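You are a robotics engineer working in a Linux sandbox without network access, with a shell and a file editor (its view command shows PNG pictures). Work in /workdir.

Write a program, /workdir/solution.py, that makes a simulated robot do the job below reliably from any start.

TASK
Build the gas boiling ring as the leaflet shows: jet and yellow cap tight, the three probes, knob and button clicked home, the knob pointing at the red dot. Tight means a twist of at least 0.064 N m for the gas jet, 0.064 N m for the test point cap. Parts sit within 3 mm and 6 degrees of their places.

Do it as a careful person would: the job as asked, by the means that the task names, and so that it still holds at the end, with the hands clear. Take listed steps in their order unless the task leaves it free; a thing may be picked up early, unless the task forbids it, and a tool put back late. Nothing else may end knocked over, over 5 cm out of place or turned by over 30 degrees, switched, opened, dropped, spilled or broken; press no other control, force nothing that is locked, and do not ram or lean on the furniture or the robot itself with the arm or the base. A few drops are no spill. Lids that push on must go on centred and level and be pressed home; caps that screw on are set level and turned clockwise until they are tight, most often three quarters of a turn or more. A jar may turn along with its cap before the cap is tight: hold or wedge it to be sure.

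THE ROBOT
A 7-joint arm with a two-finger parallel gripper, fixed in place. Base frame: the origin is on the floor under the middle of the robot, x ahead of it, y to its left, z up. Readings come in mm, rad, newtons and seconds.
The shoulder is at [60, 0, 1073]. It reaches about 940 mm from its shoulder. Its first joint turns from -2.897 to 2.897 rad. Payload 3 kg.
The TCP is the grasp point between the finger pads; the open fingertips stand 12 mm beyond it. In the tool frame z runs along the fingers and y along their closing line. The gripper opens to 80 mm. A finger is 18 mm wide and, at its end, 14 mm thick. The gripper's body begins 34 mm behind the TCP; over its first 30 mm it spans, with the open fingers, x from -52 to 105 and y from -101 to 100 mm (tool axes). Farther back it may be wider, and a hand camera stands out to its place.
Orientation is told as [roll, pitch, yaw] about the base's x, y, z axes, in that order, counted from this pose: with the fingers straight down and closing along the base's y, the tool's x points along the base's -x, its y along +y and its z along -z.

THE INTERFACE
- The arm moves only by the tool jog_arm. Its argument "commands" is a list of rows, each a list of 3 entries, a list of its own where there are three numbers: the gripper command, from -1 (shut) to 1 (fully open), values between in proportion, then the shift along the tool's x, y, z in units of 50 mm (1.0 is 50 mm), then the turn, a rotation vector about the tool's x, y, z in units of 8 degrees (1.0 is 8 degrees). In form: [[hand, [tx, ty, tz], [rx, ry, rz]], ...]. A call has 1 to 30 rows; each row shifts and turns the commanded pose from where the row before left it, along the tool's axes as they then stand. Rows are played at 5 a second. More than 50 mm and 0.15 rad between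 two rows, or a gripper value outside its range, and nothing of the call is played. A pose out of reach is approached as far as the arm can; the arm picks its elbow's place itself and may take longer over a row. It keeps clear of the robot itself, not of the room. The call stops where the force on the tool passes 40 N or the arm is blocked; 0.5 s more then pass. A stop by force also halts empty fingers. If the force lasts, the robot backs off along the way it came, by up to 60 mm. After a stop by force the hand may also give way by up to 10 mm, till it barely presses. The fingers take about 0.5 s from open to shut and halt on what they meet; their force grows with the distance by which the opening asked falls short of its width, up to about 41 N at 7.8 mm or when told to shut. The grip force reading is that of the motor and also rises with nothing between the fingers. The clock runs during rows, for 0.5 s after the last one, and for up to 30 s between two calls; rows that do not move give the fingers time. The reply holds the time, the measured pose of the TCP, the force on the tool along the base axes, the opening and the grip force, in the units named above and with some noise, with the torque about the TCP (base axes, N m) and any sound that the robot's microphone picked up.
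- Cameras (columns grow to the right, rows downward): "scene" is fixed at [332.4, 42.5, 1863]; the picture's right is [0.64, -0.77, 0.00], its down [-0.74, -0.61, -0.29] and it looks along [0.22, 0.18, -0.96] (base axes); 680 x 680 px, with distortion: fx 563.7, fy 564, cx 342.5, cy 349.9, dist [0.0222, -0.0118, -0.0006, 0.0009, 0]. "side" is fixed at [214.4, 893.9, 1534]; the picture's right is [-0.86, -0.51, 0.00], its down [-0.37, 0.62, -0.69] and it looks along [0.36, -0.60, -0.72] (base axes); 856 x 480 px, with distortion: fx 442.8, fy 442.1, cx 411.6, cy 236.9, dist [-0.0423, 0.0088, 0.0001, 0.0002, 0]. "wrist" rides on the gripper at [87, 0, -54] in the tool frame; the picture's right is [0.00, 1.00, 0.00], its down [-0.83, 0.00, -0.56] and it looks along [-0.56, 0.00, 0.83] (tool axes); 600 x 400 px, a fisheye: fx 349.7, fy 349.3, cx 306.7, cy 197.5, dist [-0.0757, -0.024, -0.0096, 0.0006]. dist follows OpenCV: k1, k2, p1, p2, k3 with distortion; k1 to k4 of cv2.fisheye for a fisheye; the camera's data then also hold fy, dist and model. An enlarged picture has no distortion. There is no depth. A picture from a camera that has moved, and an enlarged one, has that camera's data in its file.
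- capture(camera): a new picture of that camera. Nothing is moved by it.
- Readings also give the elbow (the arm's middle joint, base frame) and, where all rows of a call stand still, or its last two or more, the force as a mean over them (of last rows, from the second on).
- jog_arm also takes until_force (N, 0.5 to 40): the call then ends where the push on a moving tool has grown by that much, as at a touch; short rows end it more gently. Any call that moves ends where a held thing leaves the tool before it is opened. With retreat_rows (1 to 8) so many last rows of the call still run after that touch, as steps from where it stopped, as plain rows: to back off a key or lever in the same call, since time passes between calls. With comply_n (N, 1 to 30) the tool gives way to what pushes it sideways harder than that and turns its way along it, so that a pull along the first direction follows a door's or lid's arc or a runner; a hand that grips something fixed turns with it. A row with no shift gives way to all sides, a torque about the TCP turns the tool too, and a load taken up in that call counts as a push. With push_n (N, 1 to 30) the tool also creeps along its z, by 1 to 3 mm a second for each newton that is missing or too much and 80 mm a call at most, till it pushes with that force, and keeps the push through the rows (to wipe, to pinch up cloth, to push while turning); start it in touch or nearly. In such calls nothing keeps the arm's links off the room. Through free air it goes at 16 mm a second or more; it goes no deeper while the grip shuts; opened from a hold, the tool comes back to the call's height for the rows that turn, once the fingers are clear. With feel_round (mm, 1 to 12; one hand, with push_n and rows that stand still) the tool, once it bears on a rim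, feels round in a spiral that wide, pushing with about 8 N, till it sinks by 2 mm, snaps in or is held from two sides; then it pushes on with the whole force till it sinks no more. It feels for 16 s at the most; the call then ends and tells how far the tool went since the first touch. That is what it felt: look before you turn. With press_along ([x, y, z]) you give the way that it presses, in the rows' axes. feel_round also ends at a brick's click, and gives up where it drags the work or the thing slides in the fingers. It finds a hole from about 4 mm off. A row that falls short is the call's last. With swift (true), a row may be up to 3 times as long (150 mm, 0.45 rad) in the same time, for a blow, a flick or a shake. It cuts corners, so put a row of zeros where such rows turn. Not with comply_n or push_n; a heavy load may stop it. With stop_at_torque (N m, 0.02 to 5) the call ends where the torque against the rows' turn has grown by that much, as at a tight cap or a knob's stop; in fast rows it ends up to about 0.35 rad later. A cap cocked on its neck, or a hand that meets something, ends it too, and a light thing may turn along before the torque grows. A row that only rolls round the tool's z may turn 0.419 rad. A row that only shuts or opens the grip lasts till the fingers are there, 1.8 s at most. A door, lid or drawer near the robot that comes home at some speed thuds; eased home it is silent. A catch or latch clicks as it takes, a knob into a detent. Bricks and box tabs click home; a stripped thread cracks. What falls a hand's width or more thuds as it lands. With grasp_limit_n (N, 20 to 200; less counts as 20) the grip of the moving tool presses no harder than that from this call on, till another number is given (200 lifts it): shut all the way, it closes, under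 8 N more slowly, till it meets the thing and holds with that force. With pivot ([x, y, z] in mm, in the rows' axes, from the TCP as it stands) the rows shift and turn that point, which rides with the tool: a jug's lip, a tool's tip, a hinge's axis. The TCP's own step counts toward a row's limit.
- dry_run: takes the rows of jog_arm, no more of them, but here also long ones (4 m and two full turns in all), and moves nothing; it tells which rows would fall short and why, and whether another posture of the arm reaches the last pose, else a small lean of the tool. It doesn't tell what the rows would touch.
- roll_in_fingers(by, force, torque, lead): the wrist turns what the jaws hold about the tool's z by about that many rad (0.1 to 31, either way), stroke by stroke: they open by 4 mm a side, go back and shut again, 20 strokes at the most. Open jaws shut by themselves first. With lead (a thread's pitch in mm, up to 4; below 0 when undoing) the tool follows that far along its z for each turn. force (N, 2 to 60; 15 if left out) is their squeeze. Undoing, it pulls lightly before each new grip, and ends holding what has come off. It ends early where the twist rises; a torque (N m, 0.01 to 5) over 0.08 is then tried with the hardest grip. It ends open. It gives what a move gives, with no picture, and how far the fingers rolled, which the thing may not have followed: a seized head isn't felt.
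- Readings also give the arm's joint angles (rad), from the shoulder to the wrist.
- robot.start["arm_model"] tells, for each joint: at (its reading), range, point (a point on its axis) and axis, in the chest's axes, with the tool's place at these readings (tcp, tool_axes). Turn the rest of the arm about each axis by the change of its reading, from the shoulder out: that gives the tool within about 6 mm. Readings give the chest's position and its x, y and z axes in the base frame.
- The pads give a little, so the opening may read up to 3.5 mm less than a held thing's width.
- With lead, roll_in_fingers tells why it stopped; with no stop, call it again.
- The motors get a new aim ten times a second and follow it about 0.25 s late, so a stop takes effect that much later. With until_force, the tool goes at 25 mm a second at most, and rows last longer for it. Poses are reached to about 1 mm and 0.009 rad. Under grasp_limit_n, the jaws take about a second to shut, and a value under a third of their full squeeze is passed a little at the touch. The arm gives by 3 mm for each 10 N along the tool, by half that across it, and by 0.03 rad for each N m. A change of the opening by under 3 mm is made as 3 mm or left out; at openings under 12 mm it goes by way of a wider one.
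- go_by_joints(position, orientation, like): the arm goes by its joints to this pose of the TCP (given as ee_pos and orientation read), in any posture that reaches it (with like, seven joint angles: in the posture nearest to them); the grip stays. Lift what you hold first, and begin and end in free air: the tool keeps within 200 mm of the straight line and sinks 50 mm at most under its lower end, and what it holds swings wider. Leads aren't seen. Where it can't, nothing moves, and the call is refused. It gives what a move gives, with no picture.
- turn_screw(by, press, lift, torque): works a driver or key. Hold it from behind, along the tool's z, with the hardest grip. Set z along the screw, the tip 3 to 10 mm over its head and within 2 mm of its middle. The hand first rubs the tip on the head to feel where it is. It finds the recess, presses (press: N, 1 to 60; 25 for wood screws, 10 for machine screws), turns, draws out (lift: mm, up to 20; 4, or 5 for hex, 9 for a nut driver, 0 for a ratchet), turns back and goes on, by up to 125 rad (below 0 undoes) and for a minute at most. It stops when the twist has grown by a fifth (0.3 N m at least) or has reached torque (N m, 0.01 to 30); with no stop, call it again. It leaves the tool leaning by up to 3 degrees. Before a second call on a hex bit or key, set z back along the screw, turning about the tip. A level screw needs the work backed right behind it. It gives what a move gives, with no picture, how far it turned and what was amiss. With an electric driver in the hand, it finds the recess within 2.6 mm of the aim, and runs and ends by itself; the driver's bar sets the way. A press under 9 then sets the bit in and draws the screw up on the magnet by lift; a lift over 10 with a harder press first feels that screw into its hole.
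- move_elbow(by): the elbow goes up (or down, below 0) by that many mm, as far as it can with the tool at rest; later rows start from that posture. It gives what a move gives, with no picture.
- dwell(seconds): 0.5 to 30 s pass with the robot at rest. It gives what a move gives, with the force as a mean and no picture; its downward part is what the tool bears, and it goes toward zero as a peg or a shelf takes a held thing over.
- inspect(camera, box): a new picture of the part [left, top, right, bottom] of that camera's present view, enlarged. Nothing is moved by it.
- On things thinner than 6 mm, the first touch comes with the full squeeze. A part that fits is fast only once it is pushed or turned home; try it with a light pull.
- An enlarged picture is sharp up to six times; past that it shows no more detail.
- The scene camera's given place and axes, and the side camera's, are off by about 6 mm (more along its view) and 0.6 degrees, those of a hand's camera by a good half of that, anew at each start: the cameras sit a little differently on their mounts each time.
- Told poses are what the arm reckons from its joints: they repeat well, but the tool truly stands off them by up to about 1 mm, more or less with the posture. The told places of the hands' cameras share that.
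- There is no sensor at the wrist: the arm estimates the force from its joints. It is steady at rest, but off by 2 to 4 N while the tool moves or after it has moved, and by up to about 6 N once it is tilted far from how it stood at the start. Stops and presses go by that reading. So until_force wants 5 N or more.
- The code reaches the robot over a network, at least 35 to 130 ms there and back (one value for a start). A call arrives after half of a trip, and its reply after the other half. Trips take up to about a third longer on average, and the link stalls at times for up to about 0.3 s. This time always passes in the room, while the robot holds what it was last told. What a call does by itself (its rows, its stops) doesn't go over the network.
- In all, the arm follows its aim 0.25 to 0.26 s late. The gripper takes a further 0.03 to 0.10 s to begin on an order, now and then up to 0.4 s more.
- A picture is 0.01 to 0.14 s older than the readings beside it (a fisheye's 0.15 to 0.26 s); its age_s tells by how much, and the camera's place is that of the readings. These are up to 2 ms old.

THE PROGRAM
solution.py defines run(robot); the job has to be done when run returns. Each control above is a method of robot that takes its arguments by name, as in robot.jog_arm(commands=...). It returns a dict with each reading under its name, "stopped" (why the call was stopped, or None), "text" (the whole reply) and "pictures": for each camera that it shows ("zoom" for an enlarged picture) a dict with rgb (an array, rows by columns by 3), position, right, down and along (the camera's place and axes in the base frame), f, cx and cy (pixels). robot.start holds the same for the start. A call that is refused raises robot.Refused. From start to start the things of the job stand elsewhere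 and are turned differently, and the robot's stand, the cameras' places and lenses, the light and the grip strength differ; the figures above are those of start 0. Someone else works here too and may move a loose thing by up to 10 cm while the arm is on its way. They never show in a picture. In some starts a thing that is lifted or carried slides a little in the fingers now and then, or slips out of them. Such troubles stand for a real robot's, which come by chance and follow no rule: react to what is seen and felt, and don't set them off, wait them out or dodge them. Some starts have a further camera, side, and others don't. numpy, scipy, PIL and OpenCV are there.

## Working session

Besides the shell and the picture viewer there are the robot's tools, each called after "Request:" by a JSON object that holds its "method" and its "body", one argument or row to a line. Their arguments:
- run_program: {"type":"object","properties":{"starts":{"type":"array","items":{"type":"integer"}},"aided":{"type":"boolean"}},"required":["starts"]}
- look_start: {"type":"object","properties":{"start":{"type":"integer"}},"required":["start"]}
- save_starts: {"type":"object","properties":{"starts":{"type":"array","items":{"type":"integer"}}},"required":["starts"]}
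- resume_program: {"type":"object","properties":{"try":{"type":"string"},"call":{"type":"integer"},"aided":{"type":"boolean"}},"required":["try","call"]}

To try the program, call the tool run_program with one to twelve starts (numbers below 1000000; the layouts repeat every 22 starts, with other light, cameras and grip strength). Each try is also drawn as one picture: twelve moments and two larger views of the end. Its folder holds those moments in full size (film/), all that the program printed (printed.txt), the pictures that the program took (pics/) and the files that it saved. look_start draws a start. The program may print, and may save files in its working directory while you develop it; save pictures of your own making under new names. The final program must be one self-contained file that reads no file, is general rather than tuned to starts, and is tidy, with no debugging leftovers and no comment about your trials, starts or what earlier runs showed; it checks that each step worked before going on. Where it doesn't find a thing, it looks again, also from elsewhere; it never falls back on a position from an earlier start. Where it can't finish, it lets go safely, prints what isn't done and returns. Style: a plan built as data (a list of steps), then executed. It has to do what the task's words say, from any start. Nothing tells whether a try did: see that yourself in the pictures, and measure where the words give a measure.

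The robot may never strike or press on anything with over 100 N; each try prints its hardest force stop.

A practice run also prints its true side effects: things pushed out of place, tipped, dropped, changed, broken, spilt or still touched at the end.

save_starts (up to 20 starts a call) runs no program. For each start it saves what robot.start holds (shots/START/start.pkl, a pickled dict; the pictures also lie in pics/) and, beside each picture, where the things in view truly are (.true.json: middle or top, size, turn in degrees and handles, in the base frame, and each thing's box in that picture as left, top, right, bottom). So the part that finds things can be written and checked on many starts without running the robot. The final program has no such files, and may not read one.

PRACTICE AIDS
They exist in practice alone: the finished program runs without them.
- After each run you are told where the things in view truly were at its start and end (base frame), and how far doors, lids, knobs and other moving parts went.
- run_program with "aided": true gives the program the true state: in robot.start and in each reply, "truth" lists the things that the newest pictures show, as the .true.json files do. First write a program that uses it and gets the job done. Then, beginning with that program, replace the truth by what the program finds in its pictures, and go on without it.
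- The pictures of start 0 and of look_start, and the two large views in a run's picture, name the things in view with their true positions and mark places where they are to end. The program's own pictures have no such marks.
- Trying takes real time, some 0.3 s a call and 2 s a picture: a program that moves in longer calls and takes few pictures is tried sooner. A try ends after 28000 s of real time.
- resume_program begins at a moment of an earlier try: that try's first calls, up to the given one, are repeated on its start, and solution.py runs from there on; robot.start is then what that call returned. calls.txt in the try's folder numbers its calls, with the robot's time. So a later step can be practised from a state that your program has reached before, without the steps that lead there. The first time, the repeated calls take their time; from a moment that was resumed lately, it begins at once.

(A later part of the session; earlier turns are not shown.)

```bash
cd /workdir && cat src/g_parts.py src/h_find.py
```

```text
# ---------------------------------------------------------------- the parts and the ways to hold them

@dataclass(eq=False)
class Hold:
    """The tool's pose in a part's frame, the part's width there, and how poor a hold it is."""
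    at: np.ndarray
    width: float
    cost: float


def holds(width, band, best, turns=(0,), aside=0.0, offsets=(0,), leans=(0, 15, 25, 35, 45, 55), cost=0.0,
          above=-np.inf):
    """The holds across a band of a part's height, with the hand leaning about the jaws' closing line."""
    found = []
    line = np.linspace(*band, 41)[:, None] * Z
    for lean, offset, height in itertools.product(np.unique([leans, np.negative(leans)]), offsets,
                                                  np.arange(best - 9, best + 10, 1.5)):
        at = pose((offset, 0, height)) @ spin(Y, np.radians(lean)) @ DOWN
        x, _, z = apply(inverse(at), line).T
        touch = np.mean((np.abs(x) < 8.5) & (z > -5.5) & (z < 11)) * (band[1] - band[0])
        if touch >= 3 and apply(at, fingers(0).corners)[:, 2].min() > above:
            poor = cost + 6 / touch + (lean / 30) ** 2 + 0.02 * abs(lean) + 0.15 * abs(offset) + 0.08 * abs(height - best)
            found += [Hold(spot(0, aside, 0, turn) @ at, width, poor) for turn in turns]
    return found


def anyhow(width, length):
    """The holds from any side on a short part that lies; they serve to move it out of a tight place."""
    found = []
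    for roll, yaw, lean in itertools.product(circle(24)[:4], circle(24), np.radians([0, -15, 15, -30, 30, -45, 45])):
        tool = spin(Z, yaw) @ spin(Y, lean) @ DOWN @ pose(-6 * Z)
        tool = raised(tool, -4.8 - apply(tool, fingers(0).corners)[:, 2].min())
        found.append(Hold(spot(0, 0, length / 2, roll) @ ON_SIDE @ tool, round(abs(np.cos(yaw)) * width + abs(np.sin(yaw)) * length),
                          8 + 3 * abs(np.sin(2 * yaw)) + 2 * lean ** 2))
    return found


@dataclass(eq=False)
class Kind:
    """A sort of part: z is its axis, and its foot is at z = 0."""
    name: str
    paint: str
    mesh: Mesh
    holds: list
    falls: tuple
    order: int = 0
    holder: Mesh = None
    share: float = 0.5

    def __post_init__(self):
        self.batches = []
        for _, group in itertools.groupby(sorted(self.holds, key=lambda hold: (hold.width, hold.cost)), lambda hold: hold.width):
            group = list(group)
            self.batches += [tuple(group[first:first + 12]) for first in range(0, len(group), 12)]
        self.batches.sort(key=lambda batch: batch[0].cost)
        self.least = max(0.96 * min(hold.width for hold in self.holds) - 3.7, 1)
        self.twists = [spin(Z, angle / self.order) for angle in circle(3)] if self.order > 1 else [np.eye(4)]

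    def spins(self, count=24):
        """Turns about its axis that leave it looking the same."""
        return np.array([spin(Z, angle) for angle in circle(self.order or count)])

    def squared(self, T):
        """The same pose of a round part, turned about its axis so that its y lies level."""
        return T if self.order else T @ spin(Z, heading(T[2, :2]))

    @functools.cache
    def lies(self, fallen, flat=True):
        """The ways it may be turned as it rests on the bench, on its foot or otherwise."""
        if fallen:
            pitches = (0,) if flat or self.mesh.size > 35 else (0, -0.3, 0.3, -0.6, 0.6)
            return [spin(Z, yaw) @ spin(Y, pitch) @ fall for fall in self.falls for pitch in pitches
                    for yaw in circle(1 if fall[2, 2] < -0.99 and not self.order and not pitch else 24)]
        tilts = [np.eye(4)] + [spin(level(way), 0.3) for way in circle(0 if flat else 6)]
        return [tilt @ spin(Z, yaw / (self.order or 1)) for tilt in tilts
                for yaw in circle(24 // self.order if self.order else 1)]


def bored(radius, height, bevel):
    return lathe([(0, 10), (4.3, 10), (4.3, 1), (5.3, 0), (radius, 0), (radius, height - bevel),
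                  (radius - bevel, height), (0, height)], 24)


def probe(name, paint, tip):
    shape = lathe([(0, 0), (4.5, 0), (4.5, 11.6), (6, 11.6), (6, 38), (4, 41), *tip], 16)
    return Kind(name, paint, Mesh(shape), holds(12, (12, 38), 33, leans=(0, 15, 30, 45)) + holds(12, (12, 38), 28, **LYING),
                (ON_SIDE,), holder=PROBE_HOLDER, share=0.3)


ON_SIDE, UPSIDE_DOWN = spin(Y, np.pi / 2), spin(Y, np.pi)
LYING = dict(offsets=(-10, -8.5, -7, -5.5, -4, 4, 5.5, 7, 8.5, 10), leans=(*range(30, 66, 5), 90), cost=1.0)
BOTH_WAYS = (0, np.pi)

YELLOW_CAP = Kind('test point cap', 'yellow', Mesh(bored(9, 15, 1)),
                  holds(18, (0, 14), 15) + holds(18, (0, 14), 12, **LYING) + anyhow(18, 15), (ON_SIDE, UPSIDE_DOWN))
JET = Kind('gas jet', 'brass', Mesh(lathe([(0, 10), (4.3, 10), (4.3, 1), (5.3, 0), (8.5, 0), (8.5, 16), (4, 20), (0, 20)], 6)),
           holds(16, (0, 16), 14) + holds(16, (0, 16), 12, **LYING) + anyhow(16, 19), (ON_SIDE,), 6)
IGNITER = probe('igniter', 'white', [(1, 41), (1, 53), (0, 53)])
THERMOCOUPLE = probe('thermocouple', 'copper', [(3, 41), (3, 50), (1.2, 56), (0, 56)])
PILOT = probe('pilot burner', 'blue', [(6, 47.1), (6, 50), (0, 50)])
SPILL_RING = Kind('spill ring', 'black', Mesh(lathe([(60.8, 0), (86.7, 0), (86.7, 17.6), (82, 17.6), (82, 2.8), (64.75, 2.8),
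                                                     (64.75, 6.2), (60.8, 6.2)], 48)),
                  holds(4.2, (3, 17.6), 19.5, BOTH_WAYS, aside=84.3, leans=(0, 15, 30), above=7.4), (UPSIDE_DOWN,))
BODY = Kind('burner body', 'steel', Mesh(lathe([(15.5, 0), (21, 0), (21, 26), (23, 34), (29, 34), (29, 44), (23.7, 44),
                                                (22.5, 42.8), (22.5, 36), (15.5, 36)])),
            holds(58, (34, 44), 42), (spin(Y, 1.33), UPSIDE_DOWN))
FLAME_RING = Kind('flame ring', 'brass', Mesh(lathe([(16, 0), (21, 0), (21, 7), (29, 7), (29, 19), (17, 19), (16, 18)])),
                  holds(58, (7, 19), 19.5), (UPSIDE_DOWN,))
BURNER_CAP = Kind('burner cap', 'black', Mesh(lathe([(0, 0), (15, 0), (15, 5.7), (29, 5.7), (29, 13.2), (18, 15.5), (0, 16)])),
                  holds(58, (5.7, 13.2), 16.5), (UPSIDE_DOWN,))
PAN_REST = Kind('pan rest', 'black', Mesh(block((-7, 7), (-7, 7), (0, 80.5)),
                                          prism([(-73.9, 72), (-7, 58.9), (-7, 80.6), (-70.8, 80.6), (-73.9, 78.7)],
                                                -6, 6, spin(X, np.pi / 2))),
                holds(14, (30, 80.5), 73, BOTH_WAYS), (spin(X, np.pi / 2), spin(X, -np.pi / 2)), 1, REST_HOLDER)
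BEZEL = Kind('knob bezel', 'red', Mesh(lathe([(12.5, 0), (28, 0), (28, 6), (26, 8), (12.5, 8)])),
             holds(56, (0, 6), 12.8), (UPSIDE_DOWN,))
KNOB = Kind('gas knob', 'black', Mesh(bored(20, 13, 2), block((-5, 5), (-18.6, 18.6), (13, 28.2)),
                                      block((-1.6, 1.6), (3.9, 17.1), (28, 28.3))),
            holds(10, (13, 28.2), 26, (np.pi / 2, -np.pi / 2), above=14)
            + holds(40, (0, 11), 14, circle(12), leans=(0, 20), cost=1.5),
            (spin(Y, 2.25), spin(Y, -2.25), UPSIDE_DOWN), 1)
BUTTON = Kind('spark button', 'red', Mesh(bored(9, 16, 2)),
              holds(18, (0, 14), 15) + holds(18, (0, 14), 12, **LYING) + anyhow(18, 16), (ON_SIDE, UPSIDE_DOWN))


# ---------------------------------------------------------------- finding things in pictures

BLOCK = 56


def hues(rgb):
    """How much redder than green the colours are, how much greener than blue, and how light."""
    rgb = rgb + 6.0
    return np.log(rgb[..., 0] / rgb[..., 1]), np.log(rgb[..., 1] / rgb[..., 2]), rgb.max(axis=-1)


def paint(view, name):
    """How surely each pixel shows that paint (0 to 1); the robot's own fingers show none."""
    if 'paints' not in view.kept:
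        warm, sunny, light = hues(cv2.GaussianBlur(view.rgb.astype(np.float32), (0, 0), 1.0))
        warm, sunny = (hue - cast * ramp(light, 262, 245) for hue, cast in zip((warm, sunny), view.cast))
        tint = np.hypot(warm, sunny)
        green = ramp(warm, -0.09, -0.16) * ramp(sunny, -0.12, -0.04)
        wood = ramp(warm + sunny, 0.12, 0.22) * ramp(warm, 0.0, 0.05) * ramp(tint, 0.6, 0.45) * ramp(light, 40, 60)
        golden = ramp(warm - 0.55 * sunny, 0.12, 0.0)
        glare = ramp(light, 215, 240) * ramp(sunny - 2.5 * warm, 0.0, 0.12)
        paints = dict(
            green=green, bench=np.maximum(green, wood), clear=np.ones_like(green),
            red=ramp(warm, 0.35, 0.5) * ramp(sunny - 0.3 * warm, 0.15, 0.03),
            yellow=ramp(sunny, 0.65, 0.9) * golden * ramp(light, 35, 55),
            brass=np.maximum(ramp(sunny, 0.33, 0.48) * ramp(sunny, 1.15, 0.9) * golden, glare),
            copper=ramp(warm, 0.2, 0.35) * ramp(sunny, 0.15, 0.3) * ramp(warm - 0.5 * sunny, 0.02, 0.12),
            orange=ramp(warm, 0.4, 0.5) * ramp(sunny, 0.25, 0.35) * ramp(light, 50, 70),
            blue=ramp(warm + sunny, -0.25, -0.45) * ramp(sunny, -0.05, -0.15),
            black=np.maximum(ramp(tint, 0.17, 0.09) * ramp(light, 190, 110), ramp(light, 55, 35)),
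            white=ramp(tint, 0.2, 0.11) * ramp(light, 70, 120),
            steel=ramp(tint, 0.22, 0.1) * ramp(light, 45, 75))
        clear = np.prod([~view.cover(*screen) for screen in hand_screens(view)], axis=0)
        view.kept['paints'] = {key: (mask * clear).astype(np.float32) for key, mask in paints.items()}
    return view.kept['paints'][name]


def paint_at(view, name, points):
    """The same at those of the points that lie in the picture."""
    pixels = view.project(points)
    columns, rows = np.rint(pixels[view.inside(pixels)]).astype(int).T
    return paint(view, name)[rows, columns]


def hand_screens(view):
    return [] if view.tool is None else [(fingers(round(view.opening + 0.5)), view.tool), (PALM_FACE, view.tool)]


def fit(mesh, T, views, spread, reaches, screens=(), count=220, frame=None, colour=None):
    """The pose near T that suits the pictures, and how well each of them bears it out (0 to 1).

    The spread tells how far T may be off along the frame's axes (mm) and about them (rad)."""
    frame = pose(apply(T, mesh.middle)) if frame is None else frame
    rest = inverse(frame) @ T

    def placed(values):
        return frame @ pose(values[:3], values[3:]) @ rest

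    def seen(values):
        return [apply(inverse(trace.view.camera) @ placed(values), trace.points) for trace in traces]

    values = np.zeros(6)
    for reach in reaches:
        traces = [Trace(view, mesh, placed(values), reach, count, [*screens, *hand_screens(view)], colour) for view in views]
        values = adjust(traces, seen, values, spread, reach)
    return placed(values), np.array([trace.support(points, reaches[-1] / 2) for trace, points in zip(traces, seen(values))])


def halo(view, mesh, T):
    """Points just outside the solids, as the camera sees them."""
    middle = apply(T, mesh.middle)
    hull = cv2.convexHull(view.project(apply(T, mesh.corners)).astype(np.float32))[:, 0]
    hull = np.vstack([hull, hull[:1]])
    ends = np.r_[0, np.cumsum(np.linalg.norm(np.diff(hull, axis=0), axis=1))]
    pixels = np.array([np.interp(np.linspace(0, ends[-1], 24, False), ends, values) for values in hull.T]).T
    pixels += unit(pixels - hull.mean(axis=0)) * (1 + 0.8 * view.scale(middle))
    return view.eye + view.rays(pixels) * np.linalg.norm(middle - view.eye)


def search(view, mesh, poses, radius, step, colour='clear', share=0.5):
    """Slides each pose over the level; gives (score, pose) at the best place of each, the highest first."""
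    marks = np.linspace(-radius, radius, 2 * round(radius / step) + 1)
    shifts = np.stack(np.meshgrid(marks, marks, 0), axis=-1).reshape(-1, 3)
    grain = view.grain(step * view.scale(apply(poses[0], mesh.middle)) * 0.6, colour)
    to_camera, found = inverse(view.camera), []
    slides = (shifts @ to_camera[:3, :3].T).astype(np.float32)[:, None]

    def swept(picture, points):
        pixels = view.flatten(points.astype(np.float32) + slides).astype(np.float32)
        return cv2.remap(picture, pixels, None, cv2.INTER_LINEAR)

    for T in poses:
        spacing = mesh.size / (14 if mesh.size < 150 else 22)
        points, tangents = mesh.along(*mesh.outline(apply(inverse(T), view.eye), spacing)[:2])
        seen = apply(to_camera @ T, points)
        way = unit(view.flatten(apply(to_camera @ T, points + 0.1 * tangents)) - view.flatten(seen)) @ [1, 1j]
        edges = (swept(grain, seen).view(np.complex64)[..., 0] @ -np.conj(way ** 2)).real / (len(points) + 8)
        painted = swept(paint(view, colour), apply(to_camera @ T, mesh.core(30))).mean(axis=1)
        scores = (edges + 0.08) * ramp(painted, 0, 1.4 * share)
        if colour in VIVID:
            scores *= painted * (1 - swept(paint(view, colour), apply(to_camera, halo(view, mesh, T))).mean(axis=1)) ** 2
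        found.append((scores.max(), shifted(T, shifts[np.argmax(scores)])))
    return sorted(found, key=lambda pair: -pair[0])


def paint_share(view, mesh, T, name, screens=()):
    """How much of what the picture shows of the solids has that paint."""
    points = apply(T, mesh.core(300))
    for screen, S in [*screens, *hand_screens(view)]:
        points = points[~screen.hides(apply(inverse(S), view.eye), apply(inverse(S), points))]
    values = paint_at(view, name, points)
    return float(values.sum() / (len(values) + 10))


def resting(kind, turn, place, ground):
    """The part so turned, with its middle over the place, as low as it can lie there."""
    drop = np.min(apply(turn, kind.mesh.corners - kind.mesh.middle)[:, 2])
    height = ground.support(place)
    if 0.2 < abs(turn[2, 2]) < 0.99 and height < ground.floor + 2 * MAT and not ground.is_flat(place, kind.mesh.size / 2 + 6):
        height = ground.floor
    return pose((*place[:2], height - drop)) @ turn @ pose(-kind.mesh.middle)


def sweep(view, kind, ground, blocks, turns):
    """The part's likeliest pose in each pictured block of the bench that has its paint: (score, pose)."""
    found = []
    for place in blocks:
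        pixel, scale = view.project(place + kind.mesh.middle[2] * Z), view.scale(place)
        if not view.inside(pixel) or scale < 0.5 * view.f / (view.eye - place)[2]:
            continue
        half = (BLOCK + kind.mesh.size) * scale / 2
        window = tuple(slice(max(int(at - half), 0), int(at + half)) for at in pixel[::-1])
        if (paint(view, 'bench' if place[2] < ground.floor + 30 else 'clear')[window].mean() > 0.2
                and paint(view, kind.paint)[window].sum() > 0.015 * (kind.mesh.size * scale) ** 2 * kind.share):
            poses = [resting(kind, turn, place, ground) for turn in turns]
            step = np.clip(kind.mesh.size / 20, 1.5, 3)
            found.append(search(view, kind.mesh, poses, BLOCK / 2, step, kind.paint, kind.share)[0])
    return found


def likeness(kind, T, views, supports, screens=()):
    """How surely each picture shows that part at that pose."""
    shares = np.array([paint_share(view, kind.mesh, T, kind.paint, screens) for view in views])
    spills = np.array([paint_at(view, kind.paint, halo(view, kind.mesh, T)).sum() / 24 for view in views])
    return supports * ramp(shares, 0.03, kind.share) * (1 - spills * (kind.paint in VIVID))


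def pointed(T, views):
    """The knob's pose, or that half a turn on: the one whose pointer lies on the white line."""
    line = np.linspace((0, 6, 28.2), (0, 15, 28.2), 8)
    return max((T, T @ spin(Z, np.pi)), key=lambda T: sum(view.sample(view.project(apply(T, line))).sum() for view in views))


def recognise(kind, views, place, radius, ground, fallen, known=(), screens=(), tries=4):
    """The part's likeliest pose near the place, and how surely each picture shows it; the last one leads."""
    view = views[-1]
    fine = max(1.5 / view.scale(place), 0.6)
    step = max(radius / 14, fine)
    flat = kind.holder or ground.is_flat(place, 0.5 * kind.mesh.size + 6)

    def fitted(T, lean, reach):
        spread = [5, 5, 1.5 if len(views) == 1 else 4, lean, lean, 0.2]
        T, supports = fit(kind.mesh, T, views, spread, np.geomspace(reach, fine * len(views[-2:]), 3), screens, 160,
                          colour=kind.paint)
        if len(views) > 1:
            frame = pose(apply(T, kind.mesh.middle), view.camera[:3, :3])
            T, supports[-1:] = fit(kind.mesh, T, [view], [1, 1, 0.1, 0.01, 0.01, 0.01], (1.5, fine), screens, 160, frame, kind.paint)
        scores = likeness(kind, T, views, supports, screens)
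        return scores.mean() + scores[-1] + 0.06 * (T[2, 2] > 0.85), T, scores

    found = [fitted(T, 0.1, 3) for T in known]
    for way in fallen:
        poses = [resting(kind, turn, place, ground) for turn in kind.lies(way, bool(flat))]
        found += [fitted(T, 0.015 if flat else 0.12, max(1.5 * step, 2))
                  for _, T in search(view, kind.mesh, poses, radius, step, kind.paint, kind.share)[:tries]]
    worth, T, scores = max(found, key=lambda entry: entry[0])
    _, T, scores = max((worth + 0.02, T, scores), fitted(T, 0.1, 2), key=lambda entry: entry[0])
    return pointed(T, views) if kind is KNOB else kind.squared(T), scores
```

```bash
cd /workdir && cat src/i_bench.py src/j_hand.py
```

```text
# ---------------------------------------------------------------- what stands on the bench

SEEN, RIVAL, SURE = 0.15, 0.3, 0.4
ROLLERS = (JET, YELLOW_CAP, BUTTON)


@dataclass(eq=False)
class Part:
    kind: Kind
    pose: np.ndarray = None
    score: float = 0.0

    @property
    def middle(self):
        return apply(self.pose, self.kind.mesh.middle)

    def overlaps(self, other):
        ours, theirs = (apply(part.pose, part.kind.mesh.skin(part.kind.mesh.size / 14)[0]) for part in (self, other))
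        if np.linalg.norm(self.middle - other.middle) > self.kind.mesh.size + other.kind.mesh.size:
            return False
        near = np.linalg.norm(ours[:, None, :2] - theirs[:, :2], axis=-1) < 5
        return max(near.any(axis=0).mean(), near.any(axis=1).mean()) > 0.35


def find_base(view, guess):
    """The base's pose near a guess of its middle, and how surely the picture shows it."""
    poses = [spot(*guess, yaw) for yaw in circle(72)]
    found = [fit(BASE, T, [view], [20, 20, 10, 1e-3, 1e-3, 0.1], (10, 6, 4, 2.5, 1.5), count=400)
             for _, T in search(view, BASE, poses, 150, 6)[:4]]
    T, support = max(found, key=lambda pair: pair[1][0])
    return T, support[0]


def calibrate(base, views):
    """The base's pose, and how the hand's camera sits on its mount, from pictures of the base and the fingers."""
    meshes = [BASE] * len(views) + [fingers(round(view.opening, 1)) for view in views]

    def placed(values):
        return base @ pose(values[:3], values[3:6]), pose(values[6:9], values[9:])

    def settled(values, reaches):
        def seen(values):
            T, mount = placed(values)
            return [apply(inverse(trace.view.told @ mount) @ (T if mesh is BASE else trace.view.tool), trace.points)
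                    for trace, mesh in zip(traces, meshes)]

        for reach in reaches:
            T, mount = placed(values)
            for view in views:
                view.camera = view.told @ mount
            traces = [Trace(view, BASE, T, reach, 500, hand_screens(view)) for view in views]
            traces += [Trace(view, mesh, view.tool, reach, 150) for view, mesh in zip(views, meshes[len(views):])]
            values = adjust(traces, seen, values, [15, 15, 15, 1e-3, 1e-3, 0.05, 4, 4, 5, 0.008, 0.008, 0.008], reach)
        return np.array([trace.support(points, 0.5) for trace, points in zip(traces, seen(values))]), values

    rough = settled(np.zeros(12), (12, 8, 5, 3, 2))[1]
    deeper = np.r_[-Z, np.zeros(3), (inverse(views[0].told) @ views[0].tool)[:3, 2], np.zeros(3)]
    supports, values = max((settled(rough + depth * deeper, (2, 1.5, 1, 0.8)) for depth in range(-12, 13, 3)),
                           key=lambda pair: pair[0].sum())
    return *placed(values), supports[:len(views)].min()


def colour_cast(base, views):
    """The hues that the light lends to the bare steel of the base's plate."""
    plate = apply(base, [(x, y, 0) for x in range(-100, 101, 8) for y in range(-150, 101, 8)])
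    tones = np.vstack([view.rgb[tuple(pixels[view.inside(pixels)].astype(int).T[::-1])]
                       for view in views for pixels in [view.project(plate)]])
    warm, sunny, light = hues(tones)
    usable = (light > 40) & (light < 240)
    return np.median([warm[usable], sunny[usable]], axis=1) if usable.sum() > 50 else (0, 0)


def find_leaflet(view, front):
    """The leaflet's pose, given a frame at the base's far edge whose y points away from the robot."""
    poses = [front @ spot(x, 70, 0, turn) for x in (-120, 0, 120) for turn in np.radians(np.arange(-36, 37, 3))]
    found = [fit(LEAFLET, T, [view], [20, 20, 1, 1e-3, 1e-3, 0.1], (10, 6, 4), count=300)
             for _, T in search(view, LEAFLET, poses, 90, 5, 'steel')[:6]]
    scores = [support[0] * paint_share(view, LEAFLET, T, 'steel') for T, support in found]
    return found[np.argmax(scores)][0], max(scores)


def from_above(views, masks, height):
    """The masks of the pictures as they fall on a level, on the grid of a height map."""
    for view, mask in zip(views, masks):
        to_camera = inverse(view.camera)
        origin = apply(to_camera, (Relief.CORNER, Relief.CORNER, height))
        lens = np.array([[view.f, 0, view.middle[0]], [0, view.f, view.middle[1]], [0, 0, 1]])
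        warp = lens @ np.c_[to_camera[:3, 1::-1] * Relief.CELL, origin]
        yield cv2.warpPerspective(mask, warp, (Relief.COUNT, Relief.COUNT), flags=cv2.INTER_LINEAR | cv2.WARP_INVERSE_MAP)


def patches(mask, least):
    """The outlines of the mask's patches of at least that area."""
    mask = cv2.morphologyEx(mask.astype(np.uint8), cv2.MORPH_OPEN, np.ones((3, 3)))
    mask = cv2.morphologyEx(mask, cv2.MORPH_CLOSE, np.ones((17, 17)))
    return [line for line in cv2.findContours(mask, cv2.RETR_EXTERNAL, cv2.CHAIN_APPROX_SIMPLE)[0] if cv2.contourArea(line) > least]


def cloth_in(view, floor):
    """1 where the picture shows the bundle of cloth, and far below 0 where it surely shows something else."""
    outline = np.zeros(view.rgb.shape[:2], np.float32)
    scale = view.scale(view.on_plane(view.size / 2, floor))
    lines = patches(paint(view, 'orange') > 0.5, 2500 * scale ** 2)
    if lines:
        cv2.fillConvexPoly(outline, cv2.convexHull(np.vstack(lines)), 1)
    other = np.maximum(paint(view, 'bench'), paint(view, 'clear') - paint(view, 'steel') - paint(view, 'copper'))
    return outline - 10 * (1 - outline) * other


def map_ground(views, floor):
    """The bench's top with its mats and the cloth."""
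    ground = Relief(floor)
    green, bench = (sum(from_above(views, [paint(view, name) for view in views], floor + MAT)) for name in ('green', 'bench'))
    for line in patches(green > 0.5 * bench + 0.02, 20000 / Relief.CELL ** 2):
        cv2.fillConvexPoly(ground.heights, cv2.convexHull(line), floor + MAT)
    masks = [cloth_in(view, floor) for view in views]
    for height in floor + np.arange(10, CLOTH, 10):
        lines = patches(sum(from_above(views, masks, height)) > 0.5, 1000 / Relief.CELL ** 2)
        cv2.fillPoly(ground.heights, sorted(lines, key=cv2.contourArea)[-1:], float(height + 10))
    ground.soft = ground.heights > floor + 2 * MAT
    return ground


def in_the_open(view, kind, T, ground):
    """How fully the picture shows that part, with the bench or the base round it (0 to 1)."""
    middle = apply(T, kind.mesh.middle)
    ring = middle * [1, 1, 0] + ground.support(middle) * Z + np.array([level(a) for a in circle(24)]) * (kind.mesh.size * 0.55 + 9)
    around = paint_at(view, 'bench' if ground.support(middle) < ground.floor + 30 else 'clear', ring).sum() / 24
    return paint_share(view, kind.mesh, T, 'clear') * ramp(around, 0.1, 0.4)


def find_parts(views, ground, blocks, wanted, others, fallen):
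    """The wanted kinds' parts in the pictures and their close rivals, the surest first, each in a place of its own."""
    found = []
    for kind in sorted(set(wanted), key=lambda kind: -kind.mesh.size):
        turns = kind.lies(False)[:24 if kind is PAN_REST else 1] + (kind.lies(True)[::2] if fallen else [])
        marks = [(score, apply(T, kind.mesh.middle), view) for view in views
                 for score, T in sweep(view, kind, ground, blocks, turns)]
        tried = []
        for _, place, view in sorted(marks, key=lambda mark: -mark[0]):
            fresh = all(np.linalg.norm(place - other) > 12 for other, seen_in in tried if seen_in is view)
            if fresh and len(tried) < 4 + 4 * wanted.count(kind) and not any(
                    np.linalg.norm((place - part.middle)[:2]) < part.kind.mesh.size / 2 and part.kind.paint == kind.paint
                    and part.kind.mesh.size > 2 * kind.mesh.size for part in [*others, *found] if part.score > SURE):
                tried.append((place, view))
                ways = (False, True) if fallen or kind in ROLLERS else (False,)
                T, scores = recognise(kind, [view], place, 12, ground, ways, tries=2)
                found.append(Part(kind, T, scores[0] * in_the_open(view, kind, T, ground)))
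        for view in views:
            view.kept = {'paints': view.kept['paints']}
    parts = []
    for part in sorted(found, key=lambda part: -part.score):
        spare = wanted.count(part.kind) - sum(other.kind is part.kind for other in parts)
        if part.score > (SEEN if spare > 0 else RIVAL) and spare > -2 and not any(map(part.overlaps, [*others, *parts])):
            parts.append(part)
    return parts


class Bench:
    """What is known of the bench: the base, the ground, the loose parts and those that are fitted."""

    def __init__(self):
        self.base, self.leaflet, self.ground = None, None, Relief(BENCH_HEIGHT + 280)
        self.loose, self.holders, self.fitted = [], [], {}

    def built(self):
        return [Part(step.kind, self.base @ at, 1.0) for step, at in self.fitted.items()]

    def screens(self, point, without=None):
        """The parts that may stand in the way of a close look at the point."""
        return [(part.kind.mesh, part.pose) for part in self.loose + self.built()
                if part is not without and np.linalg.norm(part.middle - point) < 200]

    def relief(self, without=None):
        """All that stands on the bench; or all that is firm, other than a part that is to be taken."""
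        relief = self.ground.copy(firm=without is not None)
        solids = [(part.kind.mesh, part.pose) for part in self.loose + self.built() if part is not without]
        for mesh, T in solids + self.holders + ([] if self.base is None else [(BASE, self.base)]):
            relief.add(mesh, T)
        return relief

    def admits(self, part):
        """Whether a loose part can lie there: within reach, and not inside the base's own fittings."""
        middle = apply(inverse(self.base), part.middle)
        inside = np.linalg.norm(FITTINGS[:, :2] - middle[:2], axis=1) < 3
        return np.linalg.norm(part.middle[:2]) < 1050 and (part.kind.mesh.size > 40 or not np.any(FITTINGS[inside, 2] > middle[2]))

    def furnish(self, ground):
        """Takes that as the ground, with the base and the leaflet on it."""
        self.ground = ground
        ground.add(PLATE_TOP, self.base)
        for T in self.leaflet:
            ground.add(LEAFLET, T)

    def blocks(self, highest):
        """The middles of squares that cover the bench within reach of the base, where it is no higher than that."""
        middle, square = self.place(0, 0), np.arange(-12, 13) * BLOCK
        right, away = self.place(1, 0) - middle, self.place(0, 1) - middle
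        places = [middle + (x, y, 0) for x in square for y in square
                  if abs(right @ (x, y, 0)) < 660 and -300 < away @ (x, y, 0) < 260]
        places = [np.r_[place[:2], self.ground.support(place)] for place in places]
        return [place for place in places if place[2] < self.ground.floor + highest]

    def free_places(self, relief, radius, shoulder):
        """A few flat and roomy places on the mats and on the base, well within reach."""
        places = [self.place(right, away) for right in range(-480, 481, 15) for away in range(-180, 181, 15)]
        places = np.array([place for place in places if relief.is_flat(place, radius)])
        places[:, 2] = relief.under(places)
        rise = places[:, 2] - relief.floor
        places = places[(np.abs(rise - MAT) < 1) | (np.abs(rise - PLATE) < 2)]
        crowding = sum(ramp(relief.under(places, margin) - places[:, 2], 0, 40) for margin in (30, 60, 100))
        picked = []
        for place in places[np.argsort(crowding + np.abs(np.linalg.norm((places - shoulder)[:, :2], axis=1) - 540) / 100)]:
            if len(picked) < 6 and all(np.linalg.norm(place - other) > 90 for other in picked):
                picked.append(place)
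        return picked

    def place(self, right, away):
        """A point of the bench's top, counted from the base's middle as the robot sees it."""
        middle = apply(self.base, (0, -24, -PLATE))
        back = self.base[:3, 1] * np.sign(self.base[:3, 1] @ middle)
        return middle + right * np.cross(back, Z) + away * back


# ---------------------------------------------------------------- moving the hand over the bench

HEADROOM, TOUCH = 10.0, 7.0
TURNS = np.array([spin(Z, angle) for angle in circle(24)])


def arch(heights):
    """The lowest line that bends only downward and passes over all the heights."""
    marks, top = np.arange(len(heights)), heights.copy()
    for first, last in itertools.combinations(marks, 2):
        top = np.maximum(top, np.interp(marks, [first, last], heights[[first, last]], -np.inf, -np.inf))
    return top


def alike(tools, other):
    return np.all(np.abs(tools - other)[..., :3, :] < [0.35, 0.35, 0.35, 7], axis=(-2, -1))


@dataclass
class Grip:
    cost: float
    width: float = None
    tool: np.ndarray = None


def best_grip(kind, entries, exits):
    """The best hold that takes a part from its place to a goal; its cost is infinite where there is none."""
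    best = Grip(np.inf)
    for batch in kind.batches:
        if batch[0].cost < best.cost and np.isfinite(exits(batch)).any():
            tools, costs = entries(batch)
            costs = costs + exits(batch)
            if costs.min() < best.cost:
                best = Grip(costs.min(), batch[0].width, tools[np.argmin(costs)])
    return best


class Hand:
    """Moves the gripper, and the part in it, clear of what stands on the bench."""

    def __init__(self, arm, bench):
        self.arm, self.bench = arm, bench
        self.held, self.width, self.origin = None, 0.0, None

    @property
    def carried(self):
        """The held part's pose in the room."""
        return self.arm.tool @ self.held.pose

    def safe_heights(self, tools):
        relief = self.bench.relief()
        room = np.minimum(relief.hand_room(tools, self.arm.opening, 12), relief.arm_room(self.arm.posture(tools), 12))
        if self.held:
            room = np.minimum(room, relief.room(apply(tools @ self.held.pose, self.held.kind.mesh.cloud(4.0)), 12))
        return tools[:, 2, 3] + HEADROOM - room

    def rise(self, height=0.0):
        """Lifts the tool straight up by so much, or more till it is clear of its neighbours."""
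        tool = self.arm.tool
        height = max(height, self.safe_heights(tool[None])[0] - tool[2, 3])
        if height > 2:
            self.arm.move(raised(tool, height), step=12 if self.held else 25)

    def approach(self, target):
        """Goes to the target, or as low over it as is safe from the side."""
        arm = self.arm
        self.rise()
        way = arm.between(arm.tool, target, 10 if self.held else 13, 0.042)
        heights = self.safe_heights(way)
        heights[1:-1] = ndimage.maximum_filter1d(heights, 3)[1:-1]
        heights[[0, -1]] = np.maximum(heights, way[:, 2, 3])[[0, -1]]
        way[:, 2, 3] = arch(heights)
        arm.move(*way[:0:-3][::-1])
        if abs(arm.reading['joint angles'][2]) > 0.8:
            arm.call('move_elbow', by=200)
        if np.linalg.norm((arm.tool - way[-1])[:3, 3]) > 1.5:
            arm.move(way[-1])

    def lower(self, target, force=TOUCH):
        """Sinks straight to the target, or till something resists; gives how far over it the tool stays."""
        arm = self.arm
        gap = (arm.tool - target)[2, 3]
        miss = inverse(arm.tool) @ raised(target, gap)
        if np.linalg.norm(miss[:3, 3]) > 6 or np.linalg.norm(rotvec(miss)) > 0.1:
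            raise Hitch('the arm does not reach the place')
        for height, step in ((max(gap - 2, 0), 2.0), (12.0, 5.0), (4.0, 2.0), (0.0, 2.0)):
            if (height < gap - 1 or not height) and arm.follow([raised(target, height)], step, until_force=force):
                break
        return (arm.tool - target)[2, 3]

    def press(self, force, harder=False, **options):
        """Presses straight down till something clicks or the time is up, and takes the load off again."""
        arm = self.arm
        down = (arm.tool[:3, :3].T @ -Z).tolist()
        for _ in range(1 if options else 2):
            if not arm.heard:
                arm.call('jog_arm', commands=arm.still(12), push_n=force, press_along=down, **options)
        if harder and not arm.heard:
            arm.follow([raised(arm.tool, -2)], 0.5, until_force=6)
        if arm.reading['force'][2] > 12:
            arm.move(raised(arm.tool, 0.02 * arm.reading['force'][2]))

    def grasp(self, part, width):
        """Shuts on the part, and checks that it is between the fingers."""
        self.arm.set_jaws(0)
        if not part.kind.least < self.arm.opening < 1.04 * width + 1.3:
            raise Hitch(f'the fingers shut on {self.arm.opening:.1f} mm, not on the {part.kind.name}')
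        self.bench.loose.remove(part)
        self.origin = part.pose
        self.held, self.width = Part(part.kind, inverse(self.arm.tool) @ part.pose), self.arm.opening

    def release(self):
        """Opens a little; gives the part as it is left."""
        part = Part(self.held.kind, self.carried, 1.0)
        self.held = None
        self.arm.set_jaws(self.width + 9)
        return part

    def has_lost_it(self):
        return self.arm.opening < self.held.kind.least

    def costs(self, relief, tools, width, gap):
        """How poor each tool pose is for holding something of that width; infinite where the hand has no room."""
        shape, tools, opening = tools.shape[:-2], tools.reshape(-1, 4, 4), min(width + gap, 80)
        costs = np.where((tools[:, 2, 2] < -0.3) & (np.abs(tools[:, 2, 1]) < 0.5), 4 * tools[:, 2, 1] ** 2, np.inf)

        def barred(room):
            return np.where(room < 0.7, np.inf, 0)

        def of_arm(tools):
            posture = self.arm.posture(tools)
            return 2 * posture.strain + barred(relief.arm_room(posture, 2))

        def of_hand(tools):
            room = np.minimum(relief.hand_room(tools, opening, 2), relief.room(apply(tools, fingers(round(width)).cloud(3.0)), 0))
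            wide = relief.hand_room(tools, opening, 6, 2)
            return barred(room) + 0.5 * ramp(room, 3, 0.7) + ramp(room - wide, 0, 4) * ramp(wide, 3, 0)

        for stage in (lambda tools: barred(relief.hand_room(tools, opening, 2, 20)), of_arm, of_hand):
            left = np.isfinite(costs)
            if left.any():
                costs[left] += stage(tools[left])
        return costs.reshape(shape)

    def entries(self, relief, part, shunned=(), near=None):
        """A function that gives, for a batch of holds, the best tool pose to take the part with each, and its cost."""
        @functools.cache
        def judge(batch):
            tools = np.array([part.pose @ part.kind.spins() @ hold.at for hold in batch])
            costs = self.costs(relief, tools, batch[0].width, 16) + [[hold.cost] for hold in batch]
            costs += sum(2 * alike(tools, other) for other in shunned)
            if near is not None:
                costs += np.linalg.norm((tools - near)[..., :3, :3], axis=(-2, -1))
            return tools[np.arange(len(batch)), costs.argmin(axis=1)], costs.min(axis=1)
        return judge

    def exits(self, relief, goals):
        """A function that tells how poor each hold of a batch is for setting a part down at the best of the goals."""
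        return functools.cache(lambda batch: self.costs(
            relief, np.array([goals @ hold.at for hold in batch]), batch[0].width, 9).min(axis=1))

    def plan_grip(self, part, goals, shunned=(), near=None):
        relief = self.bench.relief(without=part)
        return best_grip(part.kind, self.entries(relief, part, shunned, near), self.exits(relief, goals))

    def plan_halt(self, part, goals):
        """Poses in which the part can be set down, to be taken again for one of the goals or for a further halt."""
        relief, kind = self.bench.relief(without=part), part.kind
        here, onward = self.entries(relief, part), self.exits(relief, goals)
        places = self.bench.free_places(relief, kind.mesh.size / 2 + 10, self.arm.shoulder)
        standing = [resting(kind, np.eye(4), place, relief) for place in places]
        lying = [resting(kind, spin(Z, yaw) @ fall, place, relief)
                 for place in places for fall in kind.falls if fall[2, 2] > -0.9 for yaw in circle(8)]
        to_stand = self.exits(relief, np.reshape([T @ TURNS[::2] for T in standing[:3]], (-1, 4, 4)))
        for halts, exits in ((standing, onward), (lying, onward), (lying, to_stand)):
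            costs = [best_grip(kind, self.entries(relief, Part(kind, T)), exits).cost for T in halts]
            for cost, T in sorted(zip(costs, halts), key=lambda pair: pair[0])[:16]:
                poses = T @ (kind.spins() if halts is lying else TURNS)
                if np.isfinite(cost) and np.isfinite(best_grip(kind, here, self.exits(relief, poses)).cost):
                    return poses
        raise Hitch(f'no hold takes the {kind.name} to its seat')

    def plan_placing(self, goals, shunned=()):
        """The goal at which the hand has the best place, holding the part as it does."""
        tools = goals @ inverse(self.held.pose)
        relief = self.bench.relief()
        for lift in (0, 1.5, 3):
            costs = self.costs(relief, raised(tools, lift), self.width + 1.2, 9)
            if np.isfinite(costs.min()):
                costs += sum(2 * alike(tools, other) for other in shunned)
                return goals[np.argmin(costs + 0.1 * np.abs(self.arm.posture(tools).roll + 0.785))]
        raise Hitch(f'the hand has no room to set the {self.held.kind.name} down')
```

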